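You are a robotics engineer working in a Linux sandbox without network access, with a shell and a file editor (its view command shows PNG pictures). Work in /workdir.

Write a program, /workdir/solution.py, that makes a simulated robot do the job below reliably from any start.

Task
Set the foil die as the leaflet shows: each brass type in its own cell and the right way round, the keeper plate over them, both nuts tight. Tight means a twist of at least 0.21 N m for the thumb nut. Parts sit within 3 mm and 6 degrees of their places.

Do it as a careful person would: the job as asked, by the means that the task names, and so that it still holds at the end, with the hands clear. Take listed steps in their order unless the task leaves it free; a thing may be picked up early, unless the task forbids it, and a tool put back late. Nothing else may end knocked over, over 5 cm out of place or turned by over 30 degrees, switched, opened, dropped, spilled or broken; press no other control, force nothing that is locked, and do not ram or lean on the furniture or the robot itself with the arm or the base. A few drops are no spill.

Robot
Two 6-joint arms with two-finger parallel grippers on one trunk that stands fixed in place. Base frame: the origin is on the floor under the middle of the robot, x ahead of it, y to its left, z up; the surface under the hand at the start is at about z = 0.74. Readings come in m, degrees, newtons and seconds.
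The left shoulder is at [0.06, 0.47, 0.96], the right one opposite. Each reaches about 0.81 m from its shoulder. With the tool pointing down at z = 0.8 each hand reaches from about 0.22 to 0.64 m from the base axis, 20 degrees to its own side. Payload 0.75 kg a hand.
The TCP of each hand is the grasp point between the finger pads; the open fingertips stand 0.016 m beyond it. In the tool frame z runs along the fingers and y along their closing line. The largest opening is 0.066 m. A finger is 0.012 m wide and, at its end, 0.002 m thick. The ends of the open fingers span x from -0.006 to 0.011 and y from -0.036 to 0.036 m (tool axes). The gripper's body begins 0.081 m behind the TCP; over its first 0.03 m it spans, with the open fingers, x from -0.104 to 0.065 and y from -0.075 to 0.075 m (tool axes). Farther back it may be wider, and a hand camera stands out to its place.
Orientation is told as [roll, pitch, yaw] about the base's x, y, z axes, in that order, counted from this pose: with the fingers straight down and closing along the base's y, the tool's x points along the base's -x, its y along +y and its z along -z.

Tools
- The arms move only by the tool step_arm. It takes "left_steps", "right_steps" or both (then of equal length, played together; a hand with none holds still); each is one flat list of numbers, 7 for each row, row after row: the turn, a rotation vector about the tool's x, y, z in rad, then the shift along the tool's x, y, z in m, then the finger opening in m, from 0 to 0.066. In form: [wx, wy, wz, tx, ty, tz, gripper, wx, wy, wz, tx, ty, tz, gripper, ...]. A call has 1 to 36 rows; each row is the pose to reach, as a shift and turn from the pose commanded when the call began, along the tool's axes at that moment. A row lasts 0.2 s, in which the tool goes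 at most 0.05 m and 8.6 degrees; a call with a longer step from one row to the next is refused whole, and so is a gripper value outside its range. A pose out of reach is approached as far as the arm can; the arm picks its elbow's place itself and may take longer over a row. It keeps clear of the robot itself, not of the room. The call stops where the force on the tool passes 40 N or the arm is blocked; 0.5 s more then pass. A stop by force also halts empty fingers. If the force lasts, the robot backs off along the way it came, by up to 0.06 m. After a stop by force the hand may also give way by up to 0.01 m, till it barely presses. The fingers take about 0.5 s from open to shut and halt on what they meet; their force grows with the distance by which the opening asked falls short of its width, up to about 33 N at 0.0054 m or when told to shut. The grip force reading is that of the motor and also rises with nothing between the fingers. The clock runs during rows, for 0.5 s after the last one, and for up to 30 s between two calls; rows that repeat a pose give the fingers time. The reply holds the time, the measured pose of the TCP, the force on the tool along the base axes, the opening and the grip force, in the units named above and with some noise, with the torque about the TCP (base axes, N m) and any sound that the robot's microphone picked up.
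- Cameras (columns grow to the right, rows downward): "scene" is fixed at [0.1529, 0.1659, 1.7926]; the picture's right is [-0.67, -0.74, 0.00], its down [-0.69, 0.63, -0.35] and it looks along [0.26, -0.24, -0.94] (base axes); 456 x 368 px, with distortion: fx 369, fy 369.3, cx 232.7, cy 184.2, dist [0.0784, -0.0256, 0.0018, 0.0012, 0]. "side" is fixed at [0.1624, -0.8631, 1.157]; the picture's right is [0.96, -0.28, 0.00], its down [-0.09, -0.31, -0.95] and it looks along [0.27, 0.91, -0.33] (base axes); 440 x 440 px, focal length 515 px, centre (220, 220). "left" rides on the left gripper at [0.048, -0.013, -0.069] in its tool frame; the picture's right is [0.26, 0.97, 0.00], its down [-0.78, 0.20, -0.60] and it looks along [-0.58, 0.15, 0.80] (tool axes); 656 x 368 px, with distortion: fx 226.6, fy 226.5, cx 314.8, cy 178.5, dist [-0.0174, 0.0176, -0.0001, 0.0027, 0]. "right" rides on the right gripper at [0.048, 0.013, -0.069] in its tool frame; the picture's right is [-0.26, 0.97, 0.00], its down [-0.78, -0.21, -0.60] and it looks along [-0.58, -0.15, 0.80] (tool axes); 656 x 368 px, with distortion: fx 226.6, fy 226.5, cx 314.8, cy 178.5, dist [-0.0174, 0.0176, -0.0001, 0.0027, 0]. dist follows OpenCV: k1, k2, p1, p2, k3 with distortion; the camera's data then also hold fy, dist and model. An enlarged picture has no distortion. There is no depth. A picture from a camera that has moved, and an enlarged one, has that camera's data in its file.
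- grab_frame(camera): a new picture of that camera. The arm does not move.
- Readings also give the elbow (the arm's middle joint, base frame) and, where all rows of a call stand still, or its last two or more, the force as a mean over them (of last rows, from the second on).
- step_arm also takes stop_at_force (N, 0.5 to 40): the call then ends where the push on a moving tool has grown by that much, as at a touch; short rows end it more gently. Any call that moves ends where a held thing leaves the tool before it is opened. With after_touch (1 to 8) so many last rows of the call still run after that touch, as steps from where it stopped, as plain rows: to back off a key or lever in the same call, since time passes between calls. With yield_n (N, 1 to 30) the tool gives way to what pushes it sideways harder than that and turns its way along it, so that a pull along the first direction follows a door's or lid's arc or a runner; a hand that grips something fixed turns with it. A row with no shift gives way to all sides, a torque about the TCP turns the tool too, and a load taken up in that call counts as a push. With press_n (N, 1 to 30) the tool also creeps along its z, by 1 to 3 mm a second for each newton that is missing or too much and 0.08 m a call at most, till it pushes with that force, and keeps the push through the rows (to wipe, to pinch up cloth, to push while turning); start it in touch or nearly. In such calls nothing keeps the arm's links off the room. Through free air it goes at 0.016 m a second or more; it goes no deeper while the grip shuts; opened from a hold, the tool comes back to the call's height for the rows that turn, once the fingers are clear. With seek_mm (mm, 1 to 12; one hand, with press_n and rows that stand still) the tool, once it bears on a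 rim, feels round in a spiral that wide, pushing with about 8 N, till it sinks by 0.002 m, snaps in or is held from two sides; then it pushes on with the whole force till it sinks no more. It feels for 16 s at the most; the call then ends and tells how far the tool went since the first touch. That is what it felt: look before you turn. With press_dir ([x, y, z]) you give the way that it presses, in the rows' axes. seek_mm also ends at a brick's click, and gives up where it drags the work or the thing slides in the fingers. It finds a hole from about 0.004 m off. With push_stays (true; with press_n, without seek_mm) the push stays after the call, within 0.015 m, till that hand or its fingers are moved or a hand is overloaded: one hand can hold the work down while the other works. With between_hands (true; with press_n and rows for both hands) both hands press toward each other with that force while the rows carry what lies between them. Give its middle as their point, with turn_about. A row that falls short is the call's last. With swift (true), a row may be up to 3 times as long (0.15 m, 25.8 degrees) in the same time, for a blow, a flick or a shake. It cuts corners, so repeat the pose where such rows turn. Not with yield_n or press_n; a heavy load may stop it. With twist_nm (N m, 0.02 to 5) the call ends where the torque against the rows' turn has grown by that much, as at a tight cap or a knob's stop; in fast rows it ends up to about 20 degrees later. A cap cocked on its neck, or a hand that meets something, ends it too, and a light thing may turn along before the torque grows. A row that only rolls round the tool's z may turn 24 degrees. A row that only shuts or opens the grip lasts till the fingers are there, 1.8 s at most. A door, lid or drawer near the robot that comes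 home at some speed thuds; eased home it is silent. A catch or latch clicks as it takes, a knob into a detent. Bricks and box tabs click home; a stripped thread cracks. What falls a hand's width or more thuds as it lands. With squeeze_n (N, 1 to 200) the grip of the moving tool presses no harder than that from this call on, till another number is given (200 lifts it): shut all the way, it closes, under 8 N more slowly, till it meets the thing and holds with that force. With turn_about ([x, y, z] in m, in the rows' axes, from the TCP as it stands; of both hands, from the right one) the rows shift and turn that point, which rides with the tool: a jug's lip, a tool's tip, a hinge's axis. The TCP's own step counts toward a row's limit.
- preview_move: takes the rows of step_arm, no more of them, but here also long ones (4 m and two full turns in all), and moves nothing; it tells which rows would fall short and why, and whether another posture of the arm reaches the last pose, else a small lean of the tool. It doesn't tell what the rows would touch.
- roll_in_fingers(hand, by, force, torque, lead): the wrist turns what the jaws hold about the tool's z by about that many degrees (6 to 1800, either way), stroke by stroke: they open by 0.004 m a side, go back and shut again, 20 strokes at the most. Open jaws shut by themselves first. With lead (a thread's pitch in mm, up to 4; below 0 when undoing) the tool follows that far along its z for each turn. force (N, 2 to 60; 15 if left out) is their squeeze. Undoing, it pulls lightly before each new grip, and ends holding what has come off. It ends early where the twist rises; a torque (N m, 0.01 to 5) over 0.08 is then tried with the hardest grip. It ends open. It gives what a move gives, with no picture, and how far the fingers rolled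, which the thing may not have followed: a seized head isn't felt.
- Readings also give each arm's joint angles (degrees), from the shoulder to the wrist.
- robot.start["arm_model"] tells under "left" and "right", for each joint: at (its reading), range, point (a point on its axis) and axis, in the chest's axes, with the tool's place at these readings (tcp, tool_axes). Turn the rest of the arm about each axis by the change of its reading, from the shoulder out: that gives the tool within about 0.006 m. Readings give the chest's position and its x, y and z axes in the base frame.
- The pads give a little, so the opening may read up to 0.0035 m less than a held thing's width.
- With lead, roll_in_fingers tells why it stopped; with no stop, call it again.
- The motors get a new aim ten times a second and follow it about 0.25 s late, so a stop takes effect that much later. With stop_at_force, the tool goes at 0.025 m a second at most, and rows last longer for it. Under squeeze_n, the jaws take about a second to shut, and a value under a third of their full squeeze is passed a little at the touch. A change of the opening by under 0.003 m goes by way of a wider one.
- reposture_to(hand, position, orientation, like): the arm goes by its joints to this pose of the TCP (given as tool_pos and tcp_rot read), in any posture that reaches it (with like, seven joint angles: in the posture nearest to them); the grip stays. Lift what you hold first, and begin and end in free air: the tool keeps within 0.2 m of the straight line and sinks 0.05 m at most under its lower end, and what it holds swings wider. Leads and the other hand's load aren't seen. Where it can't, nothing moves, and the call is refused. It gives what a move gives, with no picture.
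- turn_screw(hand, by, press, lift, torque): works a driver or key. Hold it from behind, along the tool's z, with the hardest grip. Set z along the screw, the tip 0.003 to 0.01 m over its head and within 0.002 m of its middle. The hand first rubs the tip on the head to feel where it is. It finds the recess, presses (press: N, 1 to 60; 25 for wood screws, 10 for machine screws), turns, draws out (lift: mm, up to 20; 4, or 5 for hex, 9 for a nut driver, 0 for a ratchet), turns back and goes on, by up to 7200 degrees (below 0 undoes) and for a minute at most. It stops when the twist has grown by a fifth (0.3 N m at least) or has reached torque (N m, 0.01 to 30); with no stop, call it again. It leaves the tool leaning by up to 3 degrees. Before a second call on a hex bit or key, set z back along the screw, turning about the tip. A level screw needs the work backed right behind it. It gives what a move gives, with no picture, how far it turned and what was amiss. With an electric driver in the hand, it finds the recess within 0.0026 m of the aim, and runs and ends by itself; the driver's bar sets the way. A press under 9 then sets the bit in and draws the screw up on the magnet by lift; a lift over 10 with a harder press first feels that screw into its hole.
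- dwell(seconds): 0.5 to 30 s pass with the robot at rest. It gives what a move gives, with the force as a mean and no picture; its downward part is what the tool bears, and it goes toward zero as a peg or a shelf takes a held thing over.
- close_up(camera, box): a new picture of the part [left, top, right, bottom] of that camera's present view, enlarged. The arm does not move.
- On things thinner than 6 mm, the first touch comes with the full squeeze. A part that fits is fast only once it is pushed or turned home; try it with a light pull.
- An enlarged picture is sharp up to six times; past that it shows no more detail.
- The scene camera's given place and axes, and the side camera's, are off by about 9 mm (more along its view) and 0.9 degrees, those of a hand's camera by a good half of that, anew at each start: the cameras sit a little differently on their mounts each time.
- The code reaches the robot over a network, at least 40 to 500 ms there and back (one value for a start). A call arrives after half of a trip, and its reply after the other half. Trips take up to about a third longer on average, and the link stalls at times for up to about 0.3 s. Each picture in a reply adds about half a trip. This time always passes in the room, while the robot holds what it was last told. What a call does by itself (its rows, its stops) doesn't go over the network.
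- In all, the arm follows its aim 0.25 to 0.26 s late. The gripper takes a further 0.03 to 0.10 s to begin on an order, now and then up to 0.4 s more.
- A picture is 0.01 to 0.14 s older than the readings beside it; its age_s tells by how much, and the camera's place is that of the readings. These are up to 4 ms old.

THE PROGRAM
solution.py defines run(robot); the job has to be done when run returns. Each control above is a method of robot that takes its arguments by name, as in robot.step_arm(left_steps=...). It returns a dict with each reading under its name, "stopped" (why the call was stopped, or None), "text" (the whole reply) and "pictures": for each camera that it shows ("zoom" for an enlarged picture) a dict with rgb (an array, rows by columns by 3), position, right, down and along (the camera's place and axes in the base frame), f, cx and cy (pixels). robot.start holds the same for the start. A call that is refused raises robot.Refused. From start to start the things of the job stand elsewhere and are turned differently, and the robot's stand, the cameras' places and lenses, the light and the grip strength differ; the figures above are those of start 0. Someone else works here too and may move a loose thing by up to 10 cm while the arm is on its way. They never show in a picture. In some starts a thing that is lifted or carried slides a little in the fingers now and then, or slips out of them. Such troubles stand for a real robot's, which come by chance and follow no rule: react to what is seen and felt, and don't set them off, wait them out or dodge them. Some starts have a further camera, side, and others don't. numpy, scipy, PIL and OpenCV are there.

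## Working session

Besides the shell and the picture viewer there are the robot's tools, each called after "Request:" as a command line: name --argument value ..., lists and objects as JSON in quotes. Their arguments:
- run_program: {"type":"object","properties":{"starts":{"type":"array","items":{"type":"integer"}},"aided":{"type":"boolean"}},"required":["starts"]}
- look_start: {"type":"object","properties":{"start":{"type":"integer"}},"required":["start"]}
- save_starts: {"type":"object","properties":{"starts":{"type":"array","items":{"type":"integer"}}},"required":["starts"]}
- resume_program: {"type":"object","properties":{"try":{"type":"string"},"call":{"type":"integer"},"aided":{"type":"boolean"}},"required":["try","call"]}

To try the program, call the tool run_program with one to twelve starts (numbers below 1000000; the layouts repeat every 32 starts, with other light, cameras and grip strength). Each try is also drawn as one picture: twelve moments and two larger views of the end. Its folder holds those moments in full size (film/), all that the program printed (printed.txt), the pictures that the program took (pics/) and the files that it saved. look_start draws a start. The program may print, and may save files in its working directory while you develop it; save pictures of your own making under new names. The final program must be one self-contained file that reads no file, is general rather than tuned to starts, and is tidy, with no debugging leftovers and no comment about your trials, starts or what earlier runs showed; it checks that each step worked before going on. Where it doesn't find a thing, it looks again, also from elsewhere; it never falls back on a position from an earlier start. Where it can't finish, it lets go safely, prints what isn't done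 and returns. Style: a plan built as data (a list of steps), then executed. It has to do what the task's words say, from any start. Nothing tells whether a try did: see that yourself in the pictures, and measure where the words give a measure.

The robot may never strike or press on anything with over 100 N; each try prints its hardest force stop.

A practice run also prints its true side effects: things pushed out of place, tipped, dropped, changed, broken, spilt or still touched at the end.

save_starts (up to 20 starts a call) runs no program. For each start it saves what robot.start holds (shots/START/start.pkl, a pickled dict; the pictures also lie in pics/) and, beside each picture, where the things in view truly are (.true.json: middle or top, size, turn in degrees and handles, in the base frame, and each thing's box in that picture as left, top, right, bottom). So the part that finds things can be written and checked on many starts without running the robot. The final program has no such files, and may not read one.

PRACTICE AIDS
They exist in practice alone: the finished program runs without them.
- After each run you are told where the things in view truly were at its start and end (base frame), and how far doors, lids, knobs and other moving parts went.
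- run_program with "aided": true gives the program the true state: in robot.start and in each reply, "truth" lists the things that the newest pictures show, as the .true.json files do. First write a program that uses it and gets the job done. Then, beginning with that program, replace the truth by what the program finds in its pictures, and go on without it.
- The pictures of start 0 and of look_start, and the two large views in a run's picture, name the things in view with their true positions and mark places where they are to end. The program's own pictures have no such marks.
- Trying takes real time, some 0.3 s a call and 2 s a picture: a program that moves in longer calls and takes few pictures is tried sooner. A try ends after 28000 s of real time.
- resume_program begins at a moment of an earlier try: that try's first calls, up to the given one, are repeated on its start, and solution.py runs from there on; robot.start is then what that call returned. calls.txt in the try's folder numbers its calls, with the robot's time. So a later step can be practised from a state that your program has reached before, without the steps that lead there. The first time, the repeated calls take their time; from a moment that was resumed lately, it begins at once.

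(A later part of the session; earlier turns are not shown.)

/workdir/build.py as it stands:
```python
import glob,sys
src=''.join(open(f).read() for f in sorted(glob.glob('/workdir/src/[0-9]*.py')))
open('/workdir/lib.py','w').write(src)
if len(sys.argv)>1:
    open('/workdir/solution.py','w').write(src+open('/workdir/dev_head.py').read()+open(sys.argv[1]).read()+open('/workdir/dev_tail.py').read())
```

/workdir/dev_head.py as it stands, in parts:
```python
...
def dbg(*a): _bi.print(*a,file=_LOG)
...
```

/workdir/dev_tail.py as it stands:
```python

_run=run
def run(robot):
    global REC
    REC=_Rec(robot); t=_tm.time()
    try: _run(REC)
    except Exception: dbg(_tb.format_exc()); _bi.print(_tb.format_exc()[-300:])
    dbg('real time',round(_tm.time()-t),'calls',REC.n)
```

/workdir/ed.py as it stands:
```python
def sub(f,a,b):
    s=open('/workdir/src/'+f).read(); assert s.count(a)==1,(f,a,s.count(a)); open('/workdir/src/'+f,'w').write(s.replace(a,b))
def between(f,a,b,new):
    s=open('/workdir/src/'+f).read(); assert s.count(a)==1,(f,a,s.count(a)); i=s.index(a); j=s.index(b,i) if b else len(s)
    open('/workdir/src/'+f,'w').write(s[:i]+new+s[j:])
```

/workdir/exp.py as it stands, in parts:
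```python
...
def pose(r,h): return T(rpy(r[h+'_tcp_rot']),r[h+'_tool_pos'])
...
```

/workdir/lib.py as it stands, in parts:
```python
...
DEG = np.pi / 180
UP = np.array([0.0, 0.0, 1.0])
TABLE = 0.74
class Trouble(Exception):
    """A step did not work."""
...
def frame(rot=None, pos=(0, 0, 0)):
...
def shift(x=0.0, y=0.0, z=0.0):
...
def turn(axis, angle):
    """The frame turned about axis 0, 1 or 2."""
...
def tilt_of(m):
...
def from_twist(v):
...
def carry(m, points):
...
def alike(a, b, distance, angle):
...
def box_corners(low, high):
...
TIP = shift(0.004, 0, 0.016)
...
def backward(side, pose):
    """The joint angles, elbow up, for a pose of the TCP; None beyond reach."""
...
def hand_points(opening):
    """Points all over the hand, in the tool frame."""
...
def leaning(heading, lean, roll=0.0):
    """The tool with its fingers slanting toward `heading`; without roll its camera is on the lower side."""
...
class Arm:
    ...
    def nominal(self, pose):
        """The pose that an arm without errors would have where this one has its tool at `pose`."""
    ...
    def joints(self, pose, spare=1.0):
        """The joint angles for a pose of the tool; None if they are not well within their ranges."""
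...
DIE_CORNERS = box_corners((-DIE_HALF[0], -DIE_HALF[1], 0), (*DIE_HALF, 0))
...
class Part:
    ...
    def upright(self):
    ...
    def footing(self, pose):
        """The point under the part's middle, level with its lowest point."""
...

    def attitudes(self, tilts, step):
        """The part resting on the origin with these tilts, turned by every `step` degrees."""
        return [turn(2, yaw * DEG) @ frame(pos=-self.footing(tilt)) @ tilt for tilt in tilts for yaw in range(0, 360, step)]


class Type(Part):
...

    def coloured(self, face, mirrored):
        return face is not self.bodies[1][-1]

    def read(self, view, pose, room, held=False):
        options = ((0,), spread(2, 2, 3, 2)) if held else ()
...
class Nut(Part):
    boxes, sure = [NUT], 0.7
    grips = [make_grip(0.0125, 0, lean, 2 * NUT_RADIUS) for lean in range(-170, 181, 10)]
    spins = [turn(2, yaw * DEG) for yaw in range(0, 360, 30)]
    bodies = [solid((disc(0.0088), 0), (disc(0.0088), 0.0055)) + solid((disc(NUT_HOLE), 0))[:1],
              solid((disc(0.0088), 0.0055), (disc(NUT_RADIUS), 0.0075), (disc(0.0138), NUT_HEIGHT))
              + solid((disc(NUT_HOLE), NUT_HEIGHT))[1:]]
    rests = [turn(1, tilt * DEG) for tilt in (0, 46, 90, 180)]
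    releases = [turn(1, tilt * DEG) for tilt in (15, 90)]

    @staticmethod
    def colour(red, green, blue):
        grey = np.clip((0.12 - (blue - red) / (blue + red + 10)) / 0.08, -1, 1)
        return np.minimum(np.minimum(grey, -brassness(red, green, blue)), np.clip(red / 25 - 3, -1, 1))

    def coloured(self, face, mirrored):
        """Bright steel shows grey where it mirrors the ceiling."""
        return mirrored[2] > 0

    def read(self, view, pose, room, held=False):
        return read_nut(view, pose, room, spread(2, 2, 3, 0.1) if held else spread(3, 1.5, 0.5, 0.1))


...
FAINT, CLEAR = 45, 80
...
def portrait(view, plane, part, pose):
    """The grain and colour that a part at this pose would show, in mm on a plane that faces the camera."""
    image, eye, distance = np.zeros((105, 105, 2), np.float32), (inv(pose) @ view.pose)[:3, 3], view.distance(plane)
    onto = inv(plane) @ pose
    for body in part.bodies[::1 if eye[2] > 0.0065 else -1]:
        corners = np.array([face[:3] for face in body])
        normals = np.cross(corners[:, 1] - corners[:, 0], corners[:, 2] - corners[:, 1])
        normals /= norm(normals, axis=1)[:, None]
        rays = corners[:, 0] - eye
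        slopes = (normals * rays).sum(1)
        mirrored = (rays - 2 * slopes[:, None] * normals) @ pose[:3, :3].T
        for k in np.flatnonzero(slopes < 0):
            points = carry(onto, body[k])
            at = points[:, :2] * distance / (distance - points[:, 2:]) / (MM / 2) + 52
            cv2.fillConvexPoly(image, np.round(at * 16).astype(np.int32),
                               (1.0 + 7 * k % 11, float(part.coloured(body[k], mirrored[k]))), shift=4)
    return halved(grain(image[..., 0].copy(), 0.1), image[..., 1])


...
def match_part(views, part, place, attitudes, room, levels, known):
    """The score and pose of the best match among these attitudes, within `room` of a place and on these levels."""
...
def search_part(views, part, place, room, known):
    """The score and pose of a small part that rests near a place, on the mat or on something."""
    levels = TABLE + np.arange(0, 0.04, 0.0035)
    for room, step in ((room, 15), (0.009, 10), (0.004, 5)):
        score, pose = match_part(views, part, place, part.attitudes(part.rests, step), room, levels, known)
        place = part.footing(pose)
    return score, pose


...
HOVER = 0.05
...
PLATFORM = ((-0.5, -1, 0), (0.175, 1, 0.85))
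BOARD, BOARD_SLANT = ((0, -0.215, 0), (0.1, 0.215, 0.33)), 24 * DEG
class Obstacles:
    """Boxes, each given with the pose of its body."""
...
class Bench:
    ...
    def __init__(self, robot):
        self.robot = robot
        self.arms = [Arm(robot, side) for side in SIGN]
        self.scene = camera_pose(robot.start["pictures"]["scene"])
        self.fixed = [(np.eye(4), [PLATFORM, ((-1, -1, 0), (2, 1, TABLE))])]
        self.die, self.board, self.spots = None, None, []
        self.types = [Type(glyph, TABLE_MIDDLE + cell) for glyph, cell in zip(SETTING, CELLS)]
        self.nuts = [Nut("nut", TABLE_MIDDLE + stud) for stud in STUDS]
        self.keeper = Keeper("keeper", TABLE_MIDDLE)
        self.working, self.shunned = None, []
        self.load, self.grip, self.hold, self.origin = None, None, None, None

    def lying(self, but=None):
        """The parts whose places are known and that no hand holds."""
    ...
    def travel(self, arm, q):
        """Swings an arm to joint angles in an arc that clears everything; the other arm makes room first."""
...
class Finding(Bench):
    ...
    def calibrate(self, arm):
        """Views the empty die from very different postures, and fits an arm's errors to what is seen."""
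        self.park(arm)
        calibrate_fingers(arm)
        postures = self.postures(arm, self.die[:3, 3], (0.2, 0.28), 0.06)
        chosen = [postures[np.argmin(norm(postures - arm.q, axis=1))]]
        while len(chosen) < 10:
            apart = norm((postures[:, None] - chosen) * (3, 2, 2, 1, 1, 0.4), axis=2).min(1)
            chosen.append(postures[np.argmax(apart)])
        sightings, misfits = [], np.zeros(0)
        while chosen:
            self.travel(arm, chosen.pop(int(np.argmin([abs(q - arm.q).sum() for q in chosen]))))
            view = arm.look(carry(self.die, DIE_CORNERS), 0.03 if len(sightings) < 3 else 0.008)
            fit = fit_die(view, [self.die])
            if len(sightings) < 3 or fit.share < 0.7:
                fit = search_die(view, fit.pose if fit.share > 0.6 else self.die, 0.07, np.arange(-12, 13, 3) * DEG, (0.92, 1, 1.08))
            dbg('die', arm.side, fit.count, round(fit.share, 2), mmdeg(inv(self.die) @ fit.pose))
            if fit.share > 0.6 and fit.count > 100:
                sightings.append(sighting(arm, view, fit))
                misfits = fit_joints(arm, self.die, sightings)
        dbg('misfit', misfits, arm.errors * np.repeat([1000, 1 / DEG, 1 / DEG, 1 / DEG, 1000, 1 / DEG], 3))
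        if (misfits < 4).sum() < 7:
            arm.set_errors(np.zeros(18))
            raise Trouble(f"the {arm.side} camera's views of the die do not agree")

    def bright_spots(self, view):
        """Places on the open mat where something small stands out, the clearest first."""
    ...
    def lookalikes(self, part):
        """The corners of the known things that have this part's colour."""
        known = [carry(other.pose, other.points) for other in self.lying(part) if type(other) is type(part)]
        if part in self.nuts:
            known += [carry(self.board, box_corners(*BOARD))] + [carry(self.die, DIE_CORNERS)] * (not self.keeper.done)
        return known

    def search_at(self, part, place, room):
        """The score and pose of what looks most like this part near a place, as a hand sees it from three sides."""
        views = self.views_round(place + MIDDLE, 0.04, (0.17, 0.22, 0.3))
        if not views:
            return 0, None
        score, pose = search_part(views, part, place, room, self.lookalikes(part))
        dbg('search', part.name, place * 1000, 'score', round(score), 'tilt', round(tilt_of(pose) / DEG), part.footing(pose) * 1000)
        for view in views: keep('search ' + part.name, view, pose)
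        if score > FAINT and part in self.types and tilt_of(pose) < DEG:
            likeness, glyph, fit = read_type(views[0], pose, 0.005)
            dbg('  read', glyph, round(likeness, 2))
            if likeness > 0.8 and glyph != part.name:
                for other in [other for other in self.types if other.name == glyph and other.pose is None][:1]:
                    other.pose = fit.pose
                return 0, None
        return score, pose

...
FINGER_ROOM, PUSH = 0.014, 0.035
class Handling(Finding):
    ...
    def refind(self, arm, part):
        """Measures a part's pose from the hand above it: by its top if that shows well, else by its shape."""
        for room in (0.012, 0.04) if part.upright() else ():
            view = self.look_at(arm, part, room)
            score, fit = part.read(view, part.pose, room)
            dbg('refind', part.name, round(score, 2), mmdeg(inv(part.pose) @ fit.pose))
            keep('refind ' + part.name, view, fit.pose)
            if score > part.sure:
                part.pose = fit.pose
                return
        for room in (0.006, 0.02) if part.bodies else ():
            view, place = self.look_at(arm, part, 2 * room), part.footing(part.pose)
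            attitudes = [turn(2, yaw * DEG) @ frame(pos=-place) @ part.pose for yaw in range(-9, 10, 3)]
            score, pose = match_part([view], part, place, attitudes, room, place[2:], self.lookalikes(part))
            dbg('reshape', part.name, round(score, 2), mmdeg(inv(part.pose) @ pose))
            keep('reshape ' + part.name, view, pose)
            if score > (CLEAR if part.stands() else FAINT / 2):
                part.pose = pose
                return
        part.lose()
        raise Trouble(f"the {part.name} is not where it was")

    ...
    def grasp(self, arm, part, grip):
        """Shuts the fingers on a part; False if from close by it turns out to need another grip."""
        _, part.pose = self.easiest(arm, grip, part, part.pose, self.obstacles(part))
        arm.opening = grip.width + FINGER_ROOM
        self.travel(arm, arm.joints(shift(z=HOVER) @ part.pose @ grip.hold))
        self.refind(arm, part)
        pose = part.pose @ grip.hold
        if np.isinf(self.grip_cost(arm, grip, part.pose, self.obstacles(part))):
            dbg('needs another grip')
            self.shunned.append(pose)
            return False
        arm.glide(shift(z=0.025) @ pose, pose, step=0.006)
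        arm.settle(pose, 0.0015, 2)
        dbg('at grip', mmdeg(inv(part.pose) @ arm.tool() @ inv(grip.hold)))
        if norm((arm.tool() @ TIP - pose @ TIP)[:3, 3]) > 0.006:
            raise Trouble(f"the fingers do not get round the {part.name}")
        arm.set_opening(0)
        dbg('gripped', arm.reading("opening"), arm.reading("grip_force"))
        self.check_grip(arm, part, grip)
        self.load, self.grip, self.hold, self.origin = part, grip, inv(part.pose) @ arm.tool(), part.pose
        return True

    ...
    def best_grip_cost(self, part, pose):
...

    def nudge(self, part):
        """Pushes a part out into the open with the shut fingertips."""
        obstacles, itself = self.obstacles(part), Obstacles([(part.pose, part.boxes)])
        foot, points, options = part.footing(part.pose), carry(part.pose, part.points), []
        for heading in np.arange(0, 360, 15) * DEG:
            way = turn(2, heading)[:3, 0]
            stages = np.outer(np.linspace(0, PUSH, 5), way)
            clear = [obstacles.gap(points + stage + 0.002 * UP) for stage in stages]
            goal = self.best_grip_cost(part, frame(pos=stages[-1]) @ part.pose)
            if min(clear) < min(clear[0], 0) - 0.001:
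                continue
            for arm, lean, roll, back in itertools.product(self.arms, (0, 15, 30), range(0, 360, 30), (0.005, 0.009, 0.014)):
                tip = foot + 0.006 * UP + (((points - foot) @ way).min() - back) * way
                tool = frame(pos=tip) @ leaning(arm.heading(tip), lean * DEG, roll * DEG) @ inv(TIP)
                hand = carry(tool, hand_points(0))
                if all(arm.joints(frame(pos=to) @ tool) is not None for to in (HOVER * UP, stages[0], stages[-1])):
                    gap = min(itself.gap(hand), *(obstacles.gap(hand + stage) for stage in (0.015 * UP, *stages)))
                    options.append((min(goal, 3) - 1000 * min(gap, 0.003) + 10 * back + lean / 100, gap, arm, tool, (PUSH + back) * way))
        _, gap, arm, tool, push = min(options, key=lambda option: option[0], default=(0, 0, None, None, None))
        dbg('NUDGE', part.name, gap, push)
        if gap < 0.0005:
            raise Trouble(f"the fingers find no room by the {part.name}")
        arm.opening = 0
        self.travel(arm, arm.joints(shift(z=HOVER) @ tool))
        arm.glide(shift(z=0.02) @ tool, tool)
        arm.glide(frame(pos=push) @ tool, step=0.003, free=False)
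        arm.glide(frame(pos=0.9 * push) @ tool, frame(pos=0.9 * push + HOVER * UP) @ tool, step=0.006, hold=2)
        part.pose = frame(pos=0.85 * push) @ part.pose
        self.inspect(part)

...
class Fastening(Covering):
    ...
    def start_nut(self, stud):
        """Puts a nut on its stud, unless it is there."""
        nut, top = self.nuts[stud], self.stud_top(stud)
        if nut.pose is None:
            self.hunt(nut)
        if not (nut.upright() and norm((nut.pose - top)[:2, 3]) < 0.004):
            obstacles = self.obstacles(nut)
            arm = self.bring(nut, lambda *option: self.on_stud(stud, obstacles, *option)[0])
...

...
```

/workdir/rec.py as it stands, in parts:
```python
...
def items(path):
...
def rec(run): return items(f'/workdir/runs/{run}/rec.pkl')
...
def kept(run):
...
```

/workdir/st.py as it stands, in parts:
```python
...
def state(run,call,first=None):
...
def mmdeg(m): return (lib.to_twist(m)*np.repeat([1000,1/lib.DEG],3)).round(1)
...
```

```bash
cd /workdir && python3 - <<'EOF'
from ed import *
sub('48_parts.py','''            cv2.fillConvexPoly(image, np.round(at * 16).astype(np.int32),
                               (1.0 + 7 * k % 11, float(part.coloured(body[k], mirrored[k]))), shift=4)''','''            cv2.fillConvexPoly(image, np.round(at * 16).astype(np.int32), part.looks(k, body[k], mirrored[k]), shift=4)''')
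sub('48_parts.py','''    def coloured(self, face, mirrored):
        return face is not self.bodies[1][-1]
''','''    def looks(self, number, face, mirrored):
        """A shade that tells a face from its neighbours, and whether the face has the part's colour."""
        return 1.0 + 7 * number % 11, float(face is not self.bodies[1][-1])
''')
sub('48_parts.py','''    def coloured(self, face, mirrored):
        """Bright steel shows grey where it mirrors the ceiling."""
        return mirrored[2] > 0
''','''    def looks(self, number, face, mirrored):
        """Only the knurl is ribbed, and the steel shows grey where it mirrors the ceiling."""
        knurl = np.ptp(face[:, 2]) > 0.01
        return 500 * face[:, 2].mean() + 300 * norm(face[0, :2]) + 3 * knurl * (number % 2), float(mirrored[2] > 0)
''')
EOF
python3 build.py; cat > t19.py <<'EOF'
from lib import *
from rec import *
import glob,sys,time
nut=Nut('nut',(0,0))
RR=functools.lru_cache(2)(rec)
def truth(run,call):
    for n,k,r in RR(run)[call-6:call+1][::-1]:
        t=[t for t in r.get('truth',[]) if t['name']=='thumb nut']
        if t: return t
    return []
cases={'038_start108':[723,771,778,799,876,1142],'038_start109':[759,768],'038_start110':[651,688,996,1009,1026,778,811,1077],'038_start113':[790,881,913,932,803]}
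for run,calls in cases.items():
    V=[v for v in kept(run) if v.name=='search nut']
    for c in calls:
        vs=[v for v in V if v.call==c]; place=nut.footing(vs[0].obj)
        T=range(0,181,15)
        sc=[match_part(vs,nut,place,nut.attitudes([turn(1,t*DEG)],20 if 0<t<180 else 360),.009,place[2]+np.arange(-3,4)*.0035,[]) for t in T]
        t=sorted(truth(run,c),key=lambda t:norm(t['centre'][:2]-place[:2]))[:1]
        k=np.argmax([s for s,_ in sc])
        print(run[-3:],c,np.round([s for s,_ in sc]).astype(int),'best',T[k],round(carry(sc[k][1],(0,0,.01))[2]*1000),[(t['centre'][2],t['tilt']) for t in t])
EOF
time python3 t19.py
```

```text
108 723 [100  86  70  54  58  58  58  61  51  57  80  80  87] best 0 750 [(0.75, 0)]
108 771 [ 68  77  85  86  71  59  61  60  80 122 125  83  63] best 150 777 [(0.779, 143)]
108 778 [ 51  60  73  49  54  49  47  53  60  95 102  71  50] best 150 777 [(0.779, 143)]
108 799 [ 76  73  63  49  56  61  61  55  44  55  76 107 123] best 180 750 [(0.75, 180)]
108 876 [ 95  96  84  68  64  69  66  60  62  70  86 107 124] best 180 771 [(0.772, 180)]
108 1142 [ 92  93  81  68  63  71  67  61  59  69  86 105 123] best 180 771 [(0.772, 180)]
109 759 [102  83  64  49  45  49  49  56  50  47  66  74  87] best 0 778 [(0.78, 0)]
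109 768 [90 77 64 51 48 51 51 54 46 52 70 71 79] best 0 746 [(0.75, 0)]
110 651 [105  87  67  49  50  50  52  61  52  50  69  79  89] best 0 778 [(0.78, 0)]
110 688 [26 47 52 24 24 25 19 28 20 26 46 45 21] best 30 781 [(0.783, 24)]
110 996 [60 93 97 58 50 46 45 50 52 62 79 81 66] best 30 785 [(0.783, 24)]
110 1009 [52 80 83 41 42 43 39 40 41 46 73 77 51] best 30 781 [(0.783, 24)]
110 1026 [24 49 55 30 23 22 16 28 24 30 48 44 21] best 30 781 [(0.783, 24)]
110 778 [16 19 -2 17 31 37 45 29 12  8 12 38 25] best 90 768 [(0.783, 24)]
110 811 [-1  0 13 41 46 50 44 44 36 23 18 16 11] best 75 761 [(0.783, 24)]
110 1077 [-16 -11   0  14  31  40  45  37  18   9  17  14   4] best 90 772 [(0.783, 24)]
113 790 [45 69 57 27 39 40 36 42 34 34 56 61 41] best 15 783 [(0.783, 22)]
113 881 [48 74 66 41 29 33 36 38 34 39 54 60 42] best 15 780 [(0.783, 22)]
113 913 [64 83 71 37 42 44 43 44 43 38 62 76 57] best 15 780 [(0.783, 22)]
113 932 [103  85  63  45  51  55  54  54  53  52  69  81  85] best 0 778 [(0.78, 0)]
113 803 [14 16 -1 11 27 36 35 32 11  6 15 35 18] best 75 765 [(0.783, 22)]
real	0m34.484s
user	0m34.308s
sys	0m0.360s
```

```bash
cd /workdir && cat > t20.py <<'EOF'
from lib import *
from rec import *
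import glob,sys,time
from multiprocessing import Pool
names={'diamond':'diamond type','8':'figure eight type'}
def job(run):
    R=rec(run); out=[]
    V=[v for v in kept(run) if v.name.startswith('search ') and v.name!='search nut']
    for c in sorted({v.call for v in V}):
        vs=[v for v in V if v.call==c]; g=vs[0].name[7:]; part=Type(g,(0,0)); pose=vs[0].obj; place=part.footing(pose)
        T=[t for n,k,r in R[max(c-6,0):c+1][::-1] for t in r.get('truth',[]) if t['name']==names.get(g,f'letter {g.lower()} type')]
        T=sorted(T,key=lambda t:norm(t['centre'][:2]-place[:2]))[:1]
        lv=place[2]+np.arange(-2,3)*.002
        s0=match_part(vs,part,place,[frame(pos=-place)@pose],.004,lv,[])[0]
        A=[from_twist(np.r_[0,0,0,np.array(v)*DEG])@frame(pose[:3,:3]) for v in itertools.product((-30,-15,0,15,30),(-30,-15,0,15,30),(-10,0,10))]
        s1,p1=match_part(vs,part,place,[frame(pos=-part.footing(a))@a for a in A],.006,lv,[])
        out.append(f"{run[-3:]} {c} {g} t{round(tilt_of(pose)/DEG)} s{round(s0)} > t{round(tilt_of(p1)/DEG)} s{round(s1)} | {[(t['centre'],t['tilt']) for t in T]} off {norm(T[0]['centre'][:2]-place[:2])*1000 if T else -1:.0f}")
    return out
with Pool(6) as p:
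    for o in p.map(job,[r[5:] for r in sorted(glob.glob('runs/038_*'))]):
        print('\n'.join(l for l in o if ' t0 ' not in l.split('>')[0] or ' t0 ' not in l.split('>')[1] or ', 0)]' not in l)); print(len(o))
EOF
time python3 t20.py
```

```text
108 290 C t90 s-17 > t75 s-3 | [([0.506, -0.09, 0.764], 0)] off 105
108 296 C t0 s-32 > t15 s-29 | [([0.506, -0.09, 0.764], 0)] off 95
108 302 C t0 s-21 > t30 s-12 | [([0.506, -0.09, 0.764], 0)] off 103
108 308 C t0 s-26 > t15 s-22 | [([0.506, -0.09, 0.764], 0)] off 109
108 341 C t0 s-28 > t33 s-7 | [([0.506, -0.09, 0.764], 0)] off 89
108 427 8 t0 s-28 > t21 s-16 | [([0.507, -0.106, 0.785], 90)] off 119
108 433 8 t0 s-26 > t34 s-22 | [([0.507, -0.106, 0.785], 90)] off 120
108 440 8 t90 s145 > t90 s145 | [([0.507, -0.106, 0.785], 90)] off 9
108 446 8 t0 s44 > t21 s47 | [([0.507, -0.106, 0.785], 90)] off 39
108 457 8 t90 s145 > t90 s145 | [([0.501, -0.14, 0.785], 90)] off 10
108 473 8 t90 s166 > t90 s166 | [([0.33, -0.186, 0.748], 90)] off 13
108 580 N t90 s150 > t90 s150 | [([0.446, -0.346, 0.748], 90)] off 16
19
109 221 R t90 s145 > t90 s145 | [([0.431, 0.085, 0.748], 90)] off 23
109 232 R t90 s146 > t90 s146 | [([0.4, 0.066, 0.748], 90)] off 23
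109 530 o t90 s143 > t90 s143 | [([0.429, 0.128, 0.748], 90)] off 24
5

6
111 122 I t90 s146 > t90 s146 | [([0.35, 0.112, 0.748], 90)] off 20
111 139 I t90 s154 > t90 s154 | [([0.294, 0.071, 0.748], 90)] off 20
111 373 diamond t90 s141 > t90 s141 | [([0.476, -0.055, 0.766], 90)] off 17
111 383 diamond t90 s152 > t90 s152 | [([0.465, -0.098, 0.766], 90)] off 15
111 402 diamond t90 s145 > t90 s145 | [([0.331, -0.166, 0.748], 90)] off 17
9
112 105 M t90 s144 > t90 s144 | [([0.429, -0.095, 0.766], 90)] off 22
112 289 C t90 s145 > t90 s145 | [([0.217, 0.1, 0.748], 90)] off 23
112 311 C t90 s146 > t90 s146 | [([0.217, 0.1, 0.748], 90)] off 23
112 333 C t90 s145 > t90 s145 | [([0.217, 0.1, 0.748], 90)] off 23
112 355 C t90 s144 > t90 s144 | [([0.217, 0.1, 0.748], 90)] off 23
112 377 C t90 s144 > t90 s144 | [([0.217, 0.1, 0.748], 90)] off 23
112 399 C t90 s147 > t90 s147 | [([0.217, 0.1, 0.748], 90)] off 23
8
113 354 diamond t90 s135 > t90 s135 | [([0.471, 0.083, 0.766], 90)] off 19
113 365 diamond t90 s152 > t90 s152 | [([0.459, 0.117, 0.766], 90)] off 18
113 385 diamond t90 s152 > t90 s152 | [([0.317, -0.003, 0.748], 90)] off 18
113 461 N t180 s126 > t180 s126 | [([0.372, 0.085, 0.754], 180)] off 17
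113 481 N t103 s128 > t103 s128 | [([0.326, -0.228, 0.753], 103)] off 18
113 592 diamond t90 s141 > t90 s141 | [([0.466, 0.141, 0.766], 90)] off 17
113 619 diamond t103 s131 > t103 s131 | [([0.48, 0.109, 0.772], 103)] off 17
113 625 diamond t0 s79 > t0 s79 | [([0.48, 0.109, 0.772], 103)] off 54
113 633 diamond t103 s131 > t103 s131 | [([0.48, 0.109, 0.772], 103)] off 18
113 643 diamond t103 s128 > t103 s128 | [([0.476, 0.151, 0.772], 103)] off 17
15
real	0m18.303s
user	0m32.321s
sys	0m1.695s
```

```bash
cd /workdir && ls runs/038_start112/film | head -20; python3 - <<'EOF'
import cv2,glob,numpy as np
f=sorted(glob.glob('/workdir/runs/038_start112/film/*'))
a=cv2.imread('/workdir/start0/pics/000_side.png'); b=cv2.imread('/workdir/start0/pics/000_scene.png'); c=cv2.imread(f[-1])
H=440
r=lambda i:cv2.resize(i,(round(i.shape[1]*H/i.shape[0]),H))
cv2.imwrite('/workdir/v/a.png',np.hstack([r(a),r(b),r(c)]))
EOF
python3 - <<'EOF'
import json,glob,numpy as np,pickle
xs=[]
for s in range(32):
    f=glob.glob(f'/workdir/shots/{s}/pics/*scene.true.json')
    t=json.load(open(f[0])); t=t if isinstance(t,list) else t.get('things',t)
    xs.append(sorted(round(x['centre'][0] if 'centre' in x else x['middle'][0],3) for x in t if 'type' in x['name'] or 'nut' in x['name'])[:2])
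print(xs)
EOF
```

```text
00_0s.png
01_37s.png
02_72s.png
03_119s.png
04_153s.png
05_197s.png
06_273s.png
07_342s.png
08_432s.png
09_597s.png
10_749s.png
11_907s.png
[[0.24, 0.341], [0.362, 0.369], [0.377, 0.38], [0.293, 0.356], [0.305, 0.336], [0.283, 0.346], [0.302, 0.36], [0.316, 0.349], [0.293, 0.336], [0.256, 0.395], [0.309, 0.34], [0.343, 0.369], [0.342, 0.348], [0.252, 0.266], [0.244, 0.265], [0.312, 0.339], [0.239, 0.281], [0.311, 0.326], [0.302, 0.362], [0.304, 0.356], [0.332, 0.337], [0.334, 0.363], [0.291, 0.342], [0.363, 0.402], [0.282, 0.37], [0.293, 0.297], [0.296, 0.417], [0.319, 0.356], [0.259, 0.35], [0.322, 0.326], [0.339, 0.345], [0.318, 0.382]]
```

View /workdir/v/a.png

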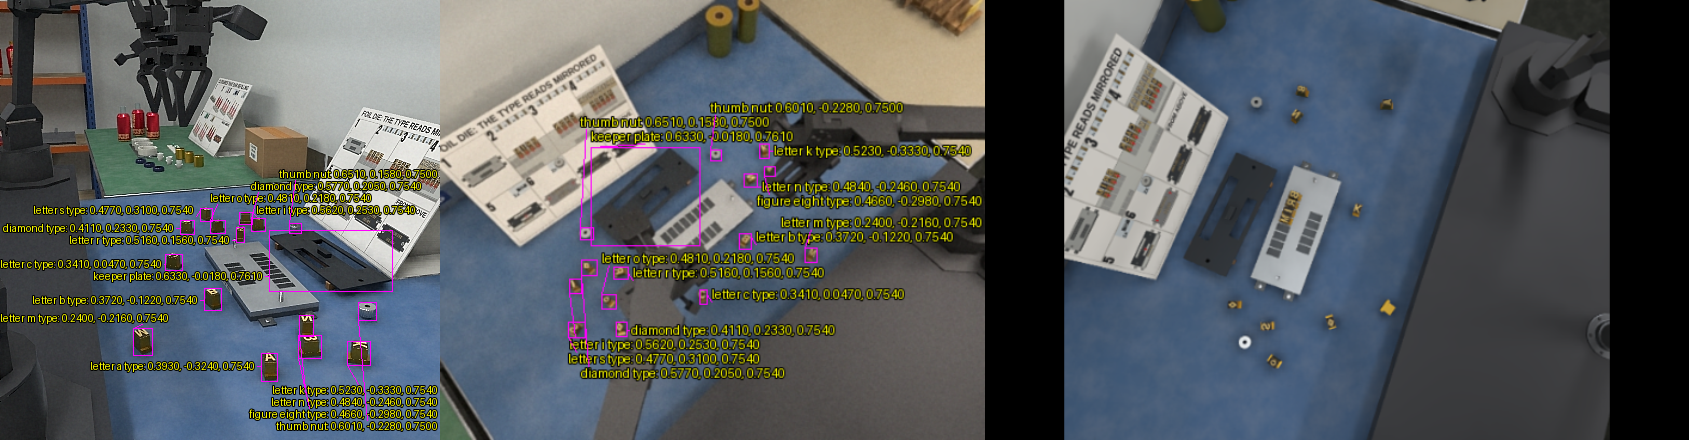

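```bash
cd /workdir && cat st.py; cat > t21.py <<'EOF'
from st import *
from rec import *
import glob,re
for run in [r[5:] for r in sorted(glob.glob('runs/038_*'))]:
    calls=sorted(int(re.findall(r'state_(\d+)',f)[0]) for f in glob.glob(f'runs/{run}/state_*'))
    j=state(run,calls[7]); T=rec(run)[0][2]['truth']
    out=[]
    for p in j.types:
        if p.pose is None or p.done or p.name=='diamond': continue
        t=[t for t in T if t['name']==('figure eight type' if p.name=='8' else f'letter {p.name.lower()} type')]
        if t: out.append(np.r_[t[0]['centre'][:2],p.pose[:2,3]-t[0]['centre'][:2]])
    out=np.array(out); A=np.c_[np.ones(len(out)),out[:,:2]-(.2,0)]
    c=np.linalg.lstsq(A,out[:,2:],rcond=None)[0]
    print(run,'offset at (0.2,0)',c[0]*1000,'dx/dy',round(c[2,0]*1000),[a.errors[:3]*1000 for a in j.arms])
EOF
python3 t21.py
```

```text
import pickle,lib,numpy as np
from rec import *
class FakeRobot: pass
def state(run,call,first=None):
    r=FakeRobot(); r.start=pickle.load(open(f'/workdir/runs/{first or run}/rec.pkl','rb'))[2]
    class U(pickle.Unpickler):
        def persistent_load(s,p): return r if p=='robot' else getattr(lib,p[4:])
    d,n=U(open(f'/workdir/runs/{run}/state_{call}.pkl','rb')).load()
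    j=lib.Job(r); arms=j.arms; j.__dict__.update(d)
    for a,b in zip(arms,j.arms):
        for k,v in a.__dict__.items(): b.__dict__.setdefault(k,v)
    return j
def mmdeg(m): return (lib.to_twist(m)*np.repeat([1000,1/lib.DEG],3)).round(1)
lib.mmdeg=mmdeg; lib.dbg=print; lib.keep=lambda *a:None; lib.note=lambda *a:None
038_start108 offset at (0.2,0) [-6.79 11.31] dx/dy 17 [array([-6.6 , 13.41,  0.2 ]), array([-7.99, 16.83,  0.21])]
038_start109 offset at (0.2,0) [ 14.06 -17.29] dx/dy 5 [array([ 17.27, -17.38,   0.22]), array([  8.49, -14.94,   0.21])]
038_start110 offset at (0.2,0) [23.2  -6.65] dx/dy -7 [array([ 11.74, -11.07,  -0.5 ]), array([16.52, -7.11, -0.14])]
038_start111 offset at (0.2,0) [-12.4  -15.87] dx/dy -14 [array([-18.23, -14.93,   0.04]), array([-10.01, -20.44,   0.21])]
038_start112 offset at (0.2,0) [  7.81 -21.72] dx/dy -16 [array([  7.74, -21.84,   0.27]), array([ 10.38, -25.6 ,   0.12])]
038_start113 offset at (0.2,0) [-17.19   2.16] dx/dy 6 [array([-16.43,   2.95,   2.23]), array([-13.95,   4.38,   0.84])]
```

```bash
cd /workdir && grep -B5 -A1 "beyond the" runs/038_start109/log.txt runs/038_start110/log.txt -h | cut -c1-170; grep -h STOPPED runs/038*/log.txt | cut -c1-200; grep -h -B4 -A3 "do not get round" runs/038_start109/log.txt | cut -c1-170;  grep -h "^reshape" runs/038*/log.txt | cut -c1-100
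```

```text
put [-0.3 -1.4  0.7 -0.6  0.1  0. ]
search R [ 320.27 -181.49  740.  ] score 118 tilt 0 [ 317.41 -177.2   740.  ]
  read R 0.97
MOVE R right lean 0 0.022 [ 0.32 -0.18  0.74] 0 None
refind R 0.98 [  -0.9    1.1    0.6   -0.1   -0.4 -179.6]
TROUBLE set the R in cell 7 beyond the right arm's reach
== call 255 ('set the R in cell 7', 2) t 617.7 real 509
--
spot [ 180. -158.] nut 0.35 0.0 [ 190. -144.  740.]
search K [500.08 -84.23 750.  ] score 99 tilt 0 [515.86 -87.1  761.  ]
  read K 0.97
MOVE K right lean 12 0.022 [ 0.52 -0.09  0.76] 0 (array([ 0.32, -0.18]), 140, 0)
refind K 0.95 [ -1.2  -0.8  -2.3  -0.4   0.8 179. ]
TROUBLE set the K in cell 1 beyond the right arm's reach
== call 271 ('set the K in cell 1', 2) t 581.0 real 486
--
spot [ 180. -142.] nut 0.34 0.0 [ 190.  -145.5  740. ]
search K [516.37 -85.77 750.  ] score 105 tilt 0 [515.1  -87.04 761.  ]
  read K 0.98
MOVE K right lean 0 0.022 [ 0.52 -0.09  0.76] 0 (array([ 0.32, -0.18]), 140, 0)
refind K 0.97 [ -1.7  -0.1  -2.4   0.    0.5 178.7]
TROUBLE set the K in cell 1 beyond the right arm's reach
== call 298 ('set the K in cell 1', 3) t 635.5 real 531
  #631 STOPPED step_arm stopped in row 6 (left hand): the held thing left the tool; the commanded pose is now the measured one
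  #265 STOPPED step_arm stopped in row 7 (left hand): the held thing left the tool; the commanded pose is now the measured one
  #443 STOPPED step_arm stopped in row 12 (left hand): the held thing left the tool; the commanded pose is now the measured one
  #604 STOPPED step_arm stopped in row 10 (left hand): the held thing left the tool; the commanded pose is now the measured one
search nut [630.1  173.42 740.26] score 105 tilt 0 [630.1  174.85 740.  ]
MOVE nut left lean 10 0.028 [0.63 0.17 0.74] 0 None
refind nut 0.94 [-0.2 -0.1 -0.2  0.  -0.   0. ]
at grip [ 2.5 -1.6  7.2 -0.3 -0.3  0.1]
TROUBLE start the left nut the fingers do not get round the nut
== call 701 ('start the left nut', 1) t 1759.5 real 1381
spot [630. 174.] nut 0.97 0.72 [630.14 173.43 740.33]
spot [ 668. -288.] nut 0.93 0.54 [ 668.3  -289.41  740.18]
reshape 8 68.68 [ 0.1  0.  -1.5  0.   3.   0. ]
reshape 8 90.63 [-0.5  0.  -0.4 -0.  -3.  -0. ]
reshape N 123.15 [-1.8  0.   0.4 -0.   3.   0. ]
reshape nut 30.63 [ 2.6  0.5  2.7  6.5  0.  -6.3]
reshape I -36.79 [-4.9 -1.3  0.   0.   0.  -6. ]
reshape I -27.97 [  6.1 -26.6   0.    0.    0.   -6. ]
reshape R 124.38 [-0.6  0.   0.   0.   3.   0. ]
reshape o 118.25 [ 1.2  0.   0.2  0.  -0.   0. ]
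reshape I 135.36 [ 1.7  0.   1.7  0.  -6.  -0. ]
reshape I 120.76 [-1.6  0.   0.4 -0.   0.  -0. ]
reshape R -40.8 [-1.6 -5.9 -0.  -0.  -0.   6. ]
reshape R -40.5 [ -5.  -11.2  -0.   -0.   -0.    6. ]
reshape diamond 126.08 [-1.4  0.  -2.   0.   0.   0. ]
reshape diamond 134.49 [ 0.8  0.  -0.9  0.  -0.  -0. ]
reshape M 126.18 [ 0.1  0.   1.  -0.   3.   0. ]
reshape diamond 126.04 [-0.6  0.   0.   0.   3.   0. ]
reshape diamond 111.36 [0.2 0.  2.7 0.  0.  0. ]
reshape N 124.25 [ 5.1  0.4  0.   0.   0.  -0. ]
reshape N 100.4 [-0.2 -0.6  1.   0.  -0.   0. ]
reshape diamond 64.94 [ 0.4  0.   2.7  0.  -0.   0. ]
reshape diamond 110.8 [ 0.3  0.  -1.7  0.  -0.   0. ]
reshape diamond 84.17 [-0.   0.6  0.   2.9 -0.   0.7]
```

```bash
cd /workdir && python3 - <<'EOF'
from rec import *
R=rec('038_start109')
for i in range(696,702):
    n,k,r=R[i]
    print(i,n,r.get('left_tool_pos'),r.get('left_joint angles'),r.get('left_contact_force'),r.get('left_opening'), r['text'].split('\n')[-1][:100] if n=='step_arm' else '')
N=[x for x in items('/workdir/runs/038_start109/notes.pkl') if 696<=x[0]<=701]
for x in N: print(x[0],np.degrees(x[4]),np.degrees(x[5]),np.degrees(x[7]))
EOF
```

```text
696 step_arm [0.6163, 0.1948, 0.8165] [27.0, 60.7, 0.0, 37.3, -2.1, 72.6, 14.8] [1.9, -0.3, 2.3] 0.0422 chest axes: [[1.0, 0.0, 0.0], [0.0, 1.0, 0.0], [0.0, 0.0, 1.0]]
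697 step_arm [0.6146, 0.1936, 0.8145] [27.0, 60.7, 0.0, 37.6, -1.6, 72.5, 14.8] [14.3, -6.8, -1.1] 0.0422 chest axes: [[1.0, 0.0, 0.0], [0.0, 1.0, 0.0], [0.0, 0.0, 1.0]]
698 close_up None None None None 
699 step_arm [0.6149, 0.1952, 0.7655] [27.0, 64.3, 0.0, 40.0, -2.2, 66.5, 15.5] [14.2, -6.5, -2.7] 0.0422 chest axes: [[1.0, 0.0, 0.0], [0.0, 1.0, 0.0], [0.0, 0.0, 1.0]]
700 step_arm [0.6174, 0.1925, 0.7733] [27.0, 63.8, 0.0, 39.5, -1.8, 66.6, 15.4] [10.8, -4.9, 0.8] 0.0422 chest axes: [[1.0, 0.0, 0.0], [0.0, 1.0, 0.0], [0.0, 0.0, 1.0]]
701 step_arm [0.6168, 0.1922, 0.7749] [27.0, 63.9, 0.0, 38.9, -1.7, 67.4, 15.2] [-1.7, 1.3, 0.6] 0.0422 chest axes: [[1.0, 0.0, 0.0], [0.0, 1.0, 0.0], [0.0, 0.0, 1.0]]
697 [26.96 60.06 38.15 -1.75 72.33 15.02] [27.04 59.73 37.22 -2.01 72.48 15.05] [26.97 60.45 38.03 -1.56 72.19 14.85]
699 [26.98 63.94 40.21 -1.9  66.39 15.36] [26.99 63.51 40.25 -2.21 66.19 15.43] [27.01 64.1  40.32 -2.25 66.21 15.51]
700 [26.98 63.94 40.21 -1.9  66.39 15.36] [26.92 60.87 39.31 -1.51 66.57 15.35] [27.01 63.64 39.79 -1.84 66.37 15.5 ]
701 [26.98 63.94 40.21 -1.9  66.39 15.36] [26.92 63.47 40.22 -2.12 66.58 15.31] [27.02 63.83 39.05 -1.7  67.3  15.35]
```

```bash
cd /workdir && python3 - <<'EOF'
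from ed import *
# search
between('48_parts.py','''    for room, step in ((room, 15), (0.009, 10), (0.004, 5)):''',None,'''    for room, step in ((room, 15), (0.009, 10)):
        pose = match_part(views, part, place, part.attitudes(part.rests, step), room, levels, known)[1]
        place = part.footing(pose)
    level, askew = (match_part(views, part, place, part.attitudes_near(pose, tilts), 0.004, levels, known)
                    for tilts in ((0,), (-30, -15, 0, 15, 30)))
    return askew if askew[0] > level[0] + 10 else level


''')
sub('48_parts.py','''    def attitudes(self, tilts, step):
        """The part resting on the origin with these tilts, turned by every `step` degrees."""
        return [turn(2, yaw * DEG) @ frame(pos=-self.footing(tilt)) @ tilt for tilt in tilts for yaw in range(0, 360, step)]
''','''    def on_origin(self, pose):
        return frame(pos=-self.footing(pose)) @ pose

    def attitudes(self, tilts, step):
        """The part resting on the origin with these tilts, turned by every `step` degrees."""
        return [turn(2, yaw * DEG) @ self.on_origin(tilt) for tilt in tilts for yaw in range(0, 360, step)]

    def attitudes_near(self, pose, tilts=(0,)):
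        """The part resting on the origin, a little turned from this pose and tilted by these degrees either way."""
        return [self.on_origin(from_twist(np.array([0, 0, 0, *angles]) * DEG) @ pose)
                for angles in itertools.product(tilts, tilts, range(-9, 10, 3))]
''')
sub('48_parts.py','rests = [turn(1, tilt * DEG) for tilt in (0, 46, 90, 180)]','rests = [turn(1, tilt * DEG) for tilt in range(0, 181, 15)]')
sub('70_types.py','''            attitudes = [turn(2, yaw * DEG) @ frame(pos=-place) @ part.pose for yaw in range(-9, 10, 3)]
            score, pose = match_part([view], part, place, attitudes, room, place[2:], self.lookalikes(part))
''','''            score, pose = match_part([view], part, place, part.attitudes_near(part.pose), room, place[2:],
                                     self.lookalikes(part))
''')
sub('60_bench.py','''            if likeness > 0.8 and glyph != part.name:
                for other in [other for other in self.types if other.name == glyph and other.pose is None][:1]:
                    other.pose = fit.pose
                return 0, None
''','''            if likeness > part.sure and glyph == part.name:
                return max(score, CLEAR + 1), fit.pose
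            if likeness > part.sure:
                for other in [other for other in self.types if other.name == glyph and other.pose is None][:1]:
                    other.pose = fit.pose
                return 0, None
''')
between('60_bench.py','        known = [carry(other.pose','    def search_at','''        known = [carry(other.pose, other.points) for other in self.lying(part)
                 if other is not self.keeper and (part in self.nuts or other in self.types)]
        if part in self.nuts:
            known += [carry(self.board, box_corners(*BOARD))] + [carry(self.die, DIE_CORNERS)] * (not self.keeper.done)
        return known

''')
sub('60_bench.py','''            raise Trouble(f"the {arm.side} camera's views of the die do not agree")
''','''            raise Trouble(f"the {arm.side} camera's views of the die do not agree")
        self.platform[:2, 3] = np.mean([each.errors[:2] for each in self.arms], 0)
''')
sub('60_bench.py','''        self.fixed = [(np.eye(4), [PLATFORM, ((-1, -1, 0), (2, 1, TABLE))])]
''','''        self.platform = np.eye(4)
        self.fixed = [(self.platform, [PLATFORM, ((-1, -1, 0), (2, 1, TABLE))])]
''')
sub('70_types.py','''        self.refind(arm, part)
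        pose = part.pose @ grip.hold
        if np.isinf''','''        planned = part.pose
        self.refind(arm, part)
        if not alike(planned, part.pose, np.inf, 30 * DEG):
            return False
        pose = part.pose @ grip.hold
        if np.isinf''')
between('70_types.py','    def nudge(self, part):','        arm.opening = 0\n        self.travel(arm, arm.joints(shift(z=HOVER) @ tool))','''    def pushes(self, part):
        """Ways to push a part with the shut fingertips: each with its cost, arm, tool pose and stroke."""
        obstacles, itself = self.obstacles(part), Obstacles([(part.pose, part.boxes)])
        foot, points = part.footing(part.pose), carry(part.pose, part.points)
        slants = [(0, 0), *itertools.product(range(0, 360, 45), (18, 34))]
        hands = [(lean, leaning(heading * DEG, lean * DEG, roll * DEG) @ inv(TIP))
                 for heading, lean in slants for roll in range(0, 360, 30)]
        for heading in np.arange(0, 360, 15) * DEG:
            way = turn(2, heading)[:3, 0]
            stages = np.outer(np.linspace(0, PUSH, 5), way)
            clear = [obstacles.gap(points + stage + 0.002 * UP) for stage in stages]
            if min(clear) < min(clear[0], 0) - 0.001:
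                continue
            goal = min(3, self.best_grip_cost(part, frame(pos=stages[-1]) @ part.pose))
            for (lean, hand), back in itertools.product(hands, (0.005, 0.009, 0.014, 0.02)):
                tool = frame(pos=foot + 0.006 * UP + (((points - foot) @ way).min() - back) * way) @ hand
                body = carry(tool, hand_points(0))
                if min(itself.gap(body), obstacles.gap(body)) < 0.0005:
                    continue
                gap = min(itself.gap(body), *(obstacles.gap(body + to) for to in (0.015 * UP, *stages)))
                for arm in self.arms if gap > 0.0005 else ():
                    if all(arm.joints(frame(pos=to) @ tool) is not None for to in (HOVER * UP, stages[0], stages[-1])):
                        yield goal - 1000 * min(gap, 0.003) + 10 * back + lean / 100, arm, tool, (PUSH + back) * way

    def nudge(self, part):
        """Pushes a part out into the open."""
        _, arm, tool, push = min(self.pushes(part), key=lambda option: option[0], default=[None] * 4)
        if arm is None:
            raise Trouble(f"the fingers find no room by the {part.name}")
        dbg('NUDGE', part.name, _, arm.side, push, mmdeg(tool))
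''')
sub('85_nuts.py','if not (nut.upright() and norm((nut.pose - top)[:2, 3]) < 0.004):','if tilt_of(nut.pose) > 10 * DEG or norm((nut.pose - top)[:2, 3]) > 0.004:')
EOF
python3 build.py; cat > t22.py <<'EOF'
from st import *
from lib import *
import time
j=state('038_start112',293); C=j.types[3]
C.pose=[v for v in kept('038_start112') if v.name=='search C'][0].obj
print(mmdeg(C.pose), j.best_grip_cost(C,C.pose))
t=time.time(); P=sorted(j.pushes(C),key=lambda o:o[0]); print(len(P),time.time()-t)
for c,a,tool,push in P[:3]: print(round(c,2),a.side,tool[:3,2],tool[:3,0],(tool@TIP)[:3,3]*1000,push*1000)
j=state('033_start98',0) if 0 else None
EOF
ls runs/038_start112 | grep state | tr '\n' ' '; python3 t22.py
```

```text
state_0.pkl state_142.pkl state_154.pkl state_198.pkl state_20.pkl state_211.pkl state_244.pkl state_259.pkl state_268.pkl state_289.pkl state_311.pkl state_333.pkl state_355.pkl state_377.pkl state_4.pkl state_44.pkl state_6.pkl state_7.pkl state_70.pkl state_82.pkl Traceback (most recent call last):
  File "/workdir/t22.py", line 4, in <module>
    j=state('038_start112',293); C=j.types[3]
  File "/workdir/st.py", line 8, in state
    d,n=U(open(f'/workdir/runs/{run}/state_{call}.pkl','rb')).load()
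          ~~~~^^^^^^^^^^^^^^^^^^^^^^^^^^^^^^^^^^^^^^^^^^^^^^
FileNotFoundError: [Errno 2] No such file or directory: '/workdir/runs/038_start112/state_293.pkl'
```

```bash
cd /workdir && sed -i "s/,293)/,289)/" t22.py && python3 t22.py
```

```text
[234.3  75.  748.   61.5 -80.2 -80.2] inf
2412 22.89164662361145
0.23 left [-0.22  0.22 -0.95] [-0.94  0.23  0.27] [222.67  55.47 746.  ] [ 0. 40.  0.]
0.23 right [-0.22  0.22 -0.95] [-0.94  0.23  0.27] [222.67  55.47 746.  ] [ 0. 40.  0.]
0.23 left [-0.22  0.22 -0.95] [ 0.94 -0.23 -0.27] [222.67  55.47 746.  ] [ 0. 40.  0.]
```

```bash
cd /workdir && cat >> t22.py <<'EOF'
import collections
best={}
for c,a,tool,push in P: best.setdefault(round(np.degrees(np.arctan2(push[1],push[0]))),round(c,2))
print(sorted(best.items()))
for dx in (0,.01,.02,.035,.05,.07): print(dx,j.best_grip_cost(C,shift(dx)@C.pose))
print(C.pose[:3,:3]); print(j.fixed[0])
print([(p.name,(p.pose[:2,3]*1000).round()) for p in j.lying(C)])
EOF
python3 t22.py | tail -13
```

```text
[234.3  75.  748.   61.5 -80.2 -80.2] inf
2412 23.091241598129272
0.23 left [-0.22  0.22 -0.95] [-0.94  0.23  0.27] [222.67  55.47 746.  ] [ 0. 40.  0.]
0.23 right [-0.22  0.22 -0.95] [-0.94  0.23  0.27] [222.67  55.47 746.  ] [ 0. 40.  0.]
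0.23 left [-0.22  0.22 -0.95] [ 0.94 -0.23 -0.27] [222.67  55.47 746.  ] [ 0. 40.  0.]
[(-150, 0.27), (-135, 0.27), (-120, 0.27), (-105, 0.23), (-90, 0.27), (-75, 0.27), (-60, 0.32), (-45, 0.38), (-30, 0.38), (-15, np.float64(0.98)), (0, 0.32), (15, 0.32), (30, 0.38), (45, 0.32), (60, 0.32), (75, 0.27), (90, 0.23), (105, 0.27), (120, 0.27), (135, 0.27), (150, 0.27)]Traceback (most recent call last):
  File "/workdir/t22.py", line 14, in <module>
    for dx in (0,.01,.02,.035,.05,.07): print(dx,j.best_grip_cost(C,shift(dx)@C.pose))
                                                 ^^^^^^^^^^^^^^^^
AttributeError: 'NoneType' object has no attribute 'best_grip_cost'
```

```bash
cd /workdir && sed -i "/if 0 else None/d; s/^t=time.time.*/P=[]/" t22.py && python3 t22.py | tail -n +3
```

```text
0 inf
0.01 inf
0.02 inf
0.035 inf
0.05 0.1741178420021866
0.07 0.17085152837412013
[[-0.26  0.   -0.97]
 [-0.97 -0.    0.26]
 [ 0.    1.    0.  ]]
(array([[1., 0., 0., 0.],
       [0., 1., 0., 0.],
       [0., 0., 1., 0.],
       [0., 0., 0., 1.]]), [((-0.5, -1, 0), (0.175, 1, 0.85)), ((-1, -1, 0), (2, 1, 0.74))])
[('K', array([ 367., -111.])), ('S', array([466., 211.])), ('A', array([ 390., -383.])), ('M', array([515., -28.])), ('I', array([516., -48.])), ('R', array([516., -68.])), ('B', array([516., -88.])), ('diamond', array([335., 153.])), ('8', array([ 598., -343.])), ('o', array([422., 275.])), ('N', array([ 587., -278.])), ('diamond', array([554., 192.])), ('nut', array([498., 258.])), ('nut', array([ 690., -275.])), ('keeper', array([641.,   1.]))]
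```

```bash
cd /workdir && cat > t23.py <<'EOF'
from st import *
from lib import *
j=state('038_start112',289); C=j.types[3]
C.pose=[v for v in kept('038_start112') if v.name=='search C'][0].obj
ob=j.obstacles(C)
for g in C.grips:
    tool=C.pose@g.hold; lean=np.arctan2(-tool[2,0],-tool[2,2])/DEG
    if abs(tool[2,1])>.25 or not -48<lean<53: continue
    print(round(g.lean/DEG),g.width,round(lean),tool[:3,2],tool[:3,0],'gap',round(ob.gap(carry(tool,hand_points(g.width+FINGER_ROOM)))*1000,1),[None if (q:=backward(a.side,a.nominal(tool))) is None else (q/DEG).round() for a in j.arms])
EOF
python3 t23.py | cut -c1-200
```

```text
-42 0.022 48 [ 0.72 -0.19 -0.67] [-0.65  0.17 -0.74] gap -68.4 [array([ 91.,  35., 124., -85.,  47., 151.]), None]
-80 0.022 10 [ 0.17 -0.04 -0.98] [-0.95  0.25 -0.17] gap -22.0 [array([ 73.,  28., 114., -17.,  34.,  70.]), array([ 79.,  68.,  33., -10.,  80.,  96.])]
-70 0.022 20 [ 0.33 -0.09 -0.94] [-0.91  0.24 -0.34] gap -36.4 [array([ 77.,  27., 118., -39.,  30.,  95.]), array([ 82.,  71.,  29., -20.,  83., 100.])]
-60 0.022 30 [ 0.48 -0.13 -0.87] [-0.84  0.22 -0.5 ] gap -52.8 [array([ 82.,  29., 121., -61.,  33., 120.]), array([ 86.,  77.,  19., -30.,  90., 102.])]
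-50 0.022 40 [ 0.62 -0.17 -0.77] [-0.74  0.2  -0.64] gap -65.2 [array([ 87.,  31., 123., -77.,  40., 140.]), None]
42 0.022 -48 [ 0.72 -0.19 -0.67] [ 0.65 -0.17  0.74] gap -109.3 [array([ 91.,  35., 124., -85.,  47., -28.]), None]
50 0.022 -40 [ 0.62 -0.17 -0.77] [ 0.74 -0.2   0.64] gap -96.2 [array([ 88.,  32., 124., -78.,  39., -39.]), None]
60 0.022 -30 [ 0.48 -0.13 -0.87] [ 0.84 -0.22  0.5 ] gap -70.8 [array([ 83.,  29., 122., -61.,  32., -59.]), array([ 86.,  79.,  17., -30.,  90., -78.])]
70 0.022 -20 [ 0.33 -0.09 -0.94] [ 0.91 -0.24  0.34] gap -46.3 [array([ 78.,  27., 119., -38.,  30., -85.]), array([ 83.,  71.,  29., -20.,  83., -79.])]
80 0.022 -10 [ 0.17 -0.04 -0.98] [ 0.95 -0.25  0.17] gap -23.4 [array([  73.,   28.,  115.,  -16.,   33., -110.]), array([ 79.,  68.,  33., -11.,  80., -84.])]
```

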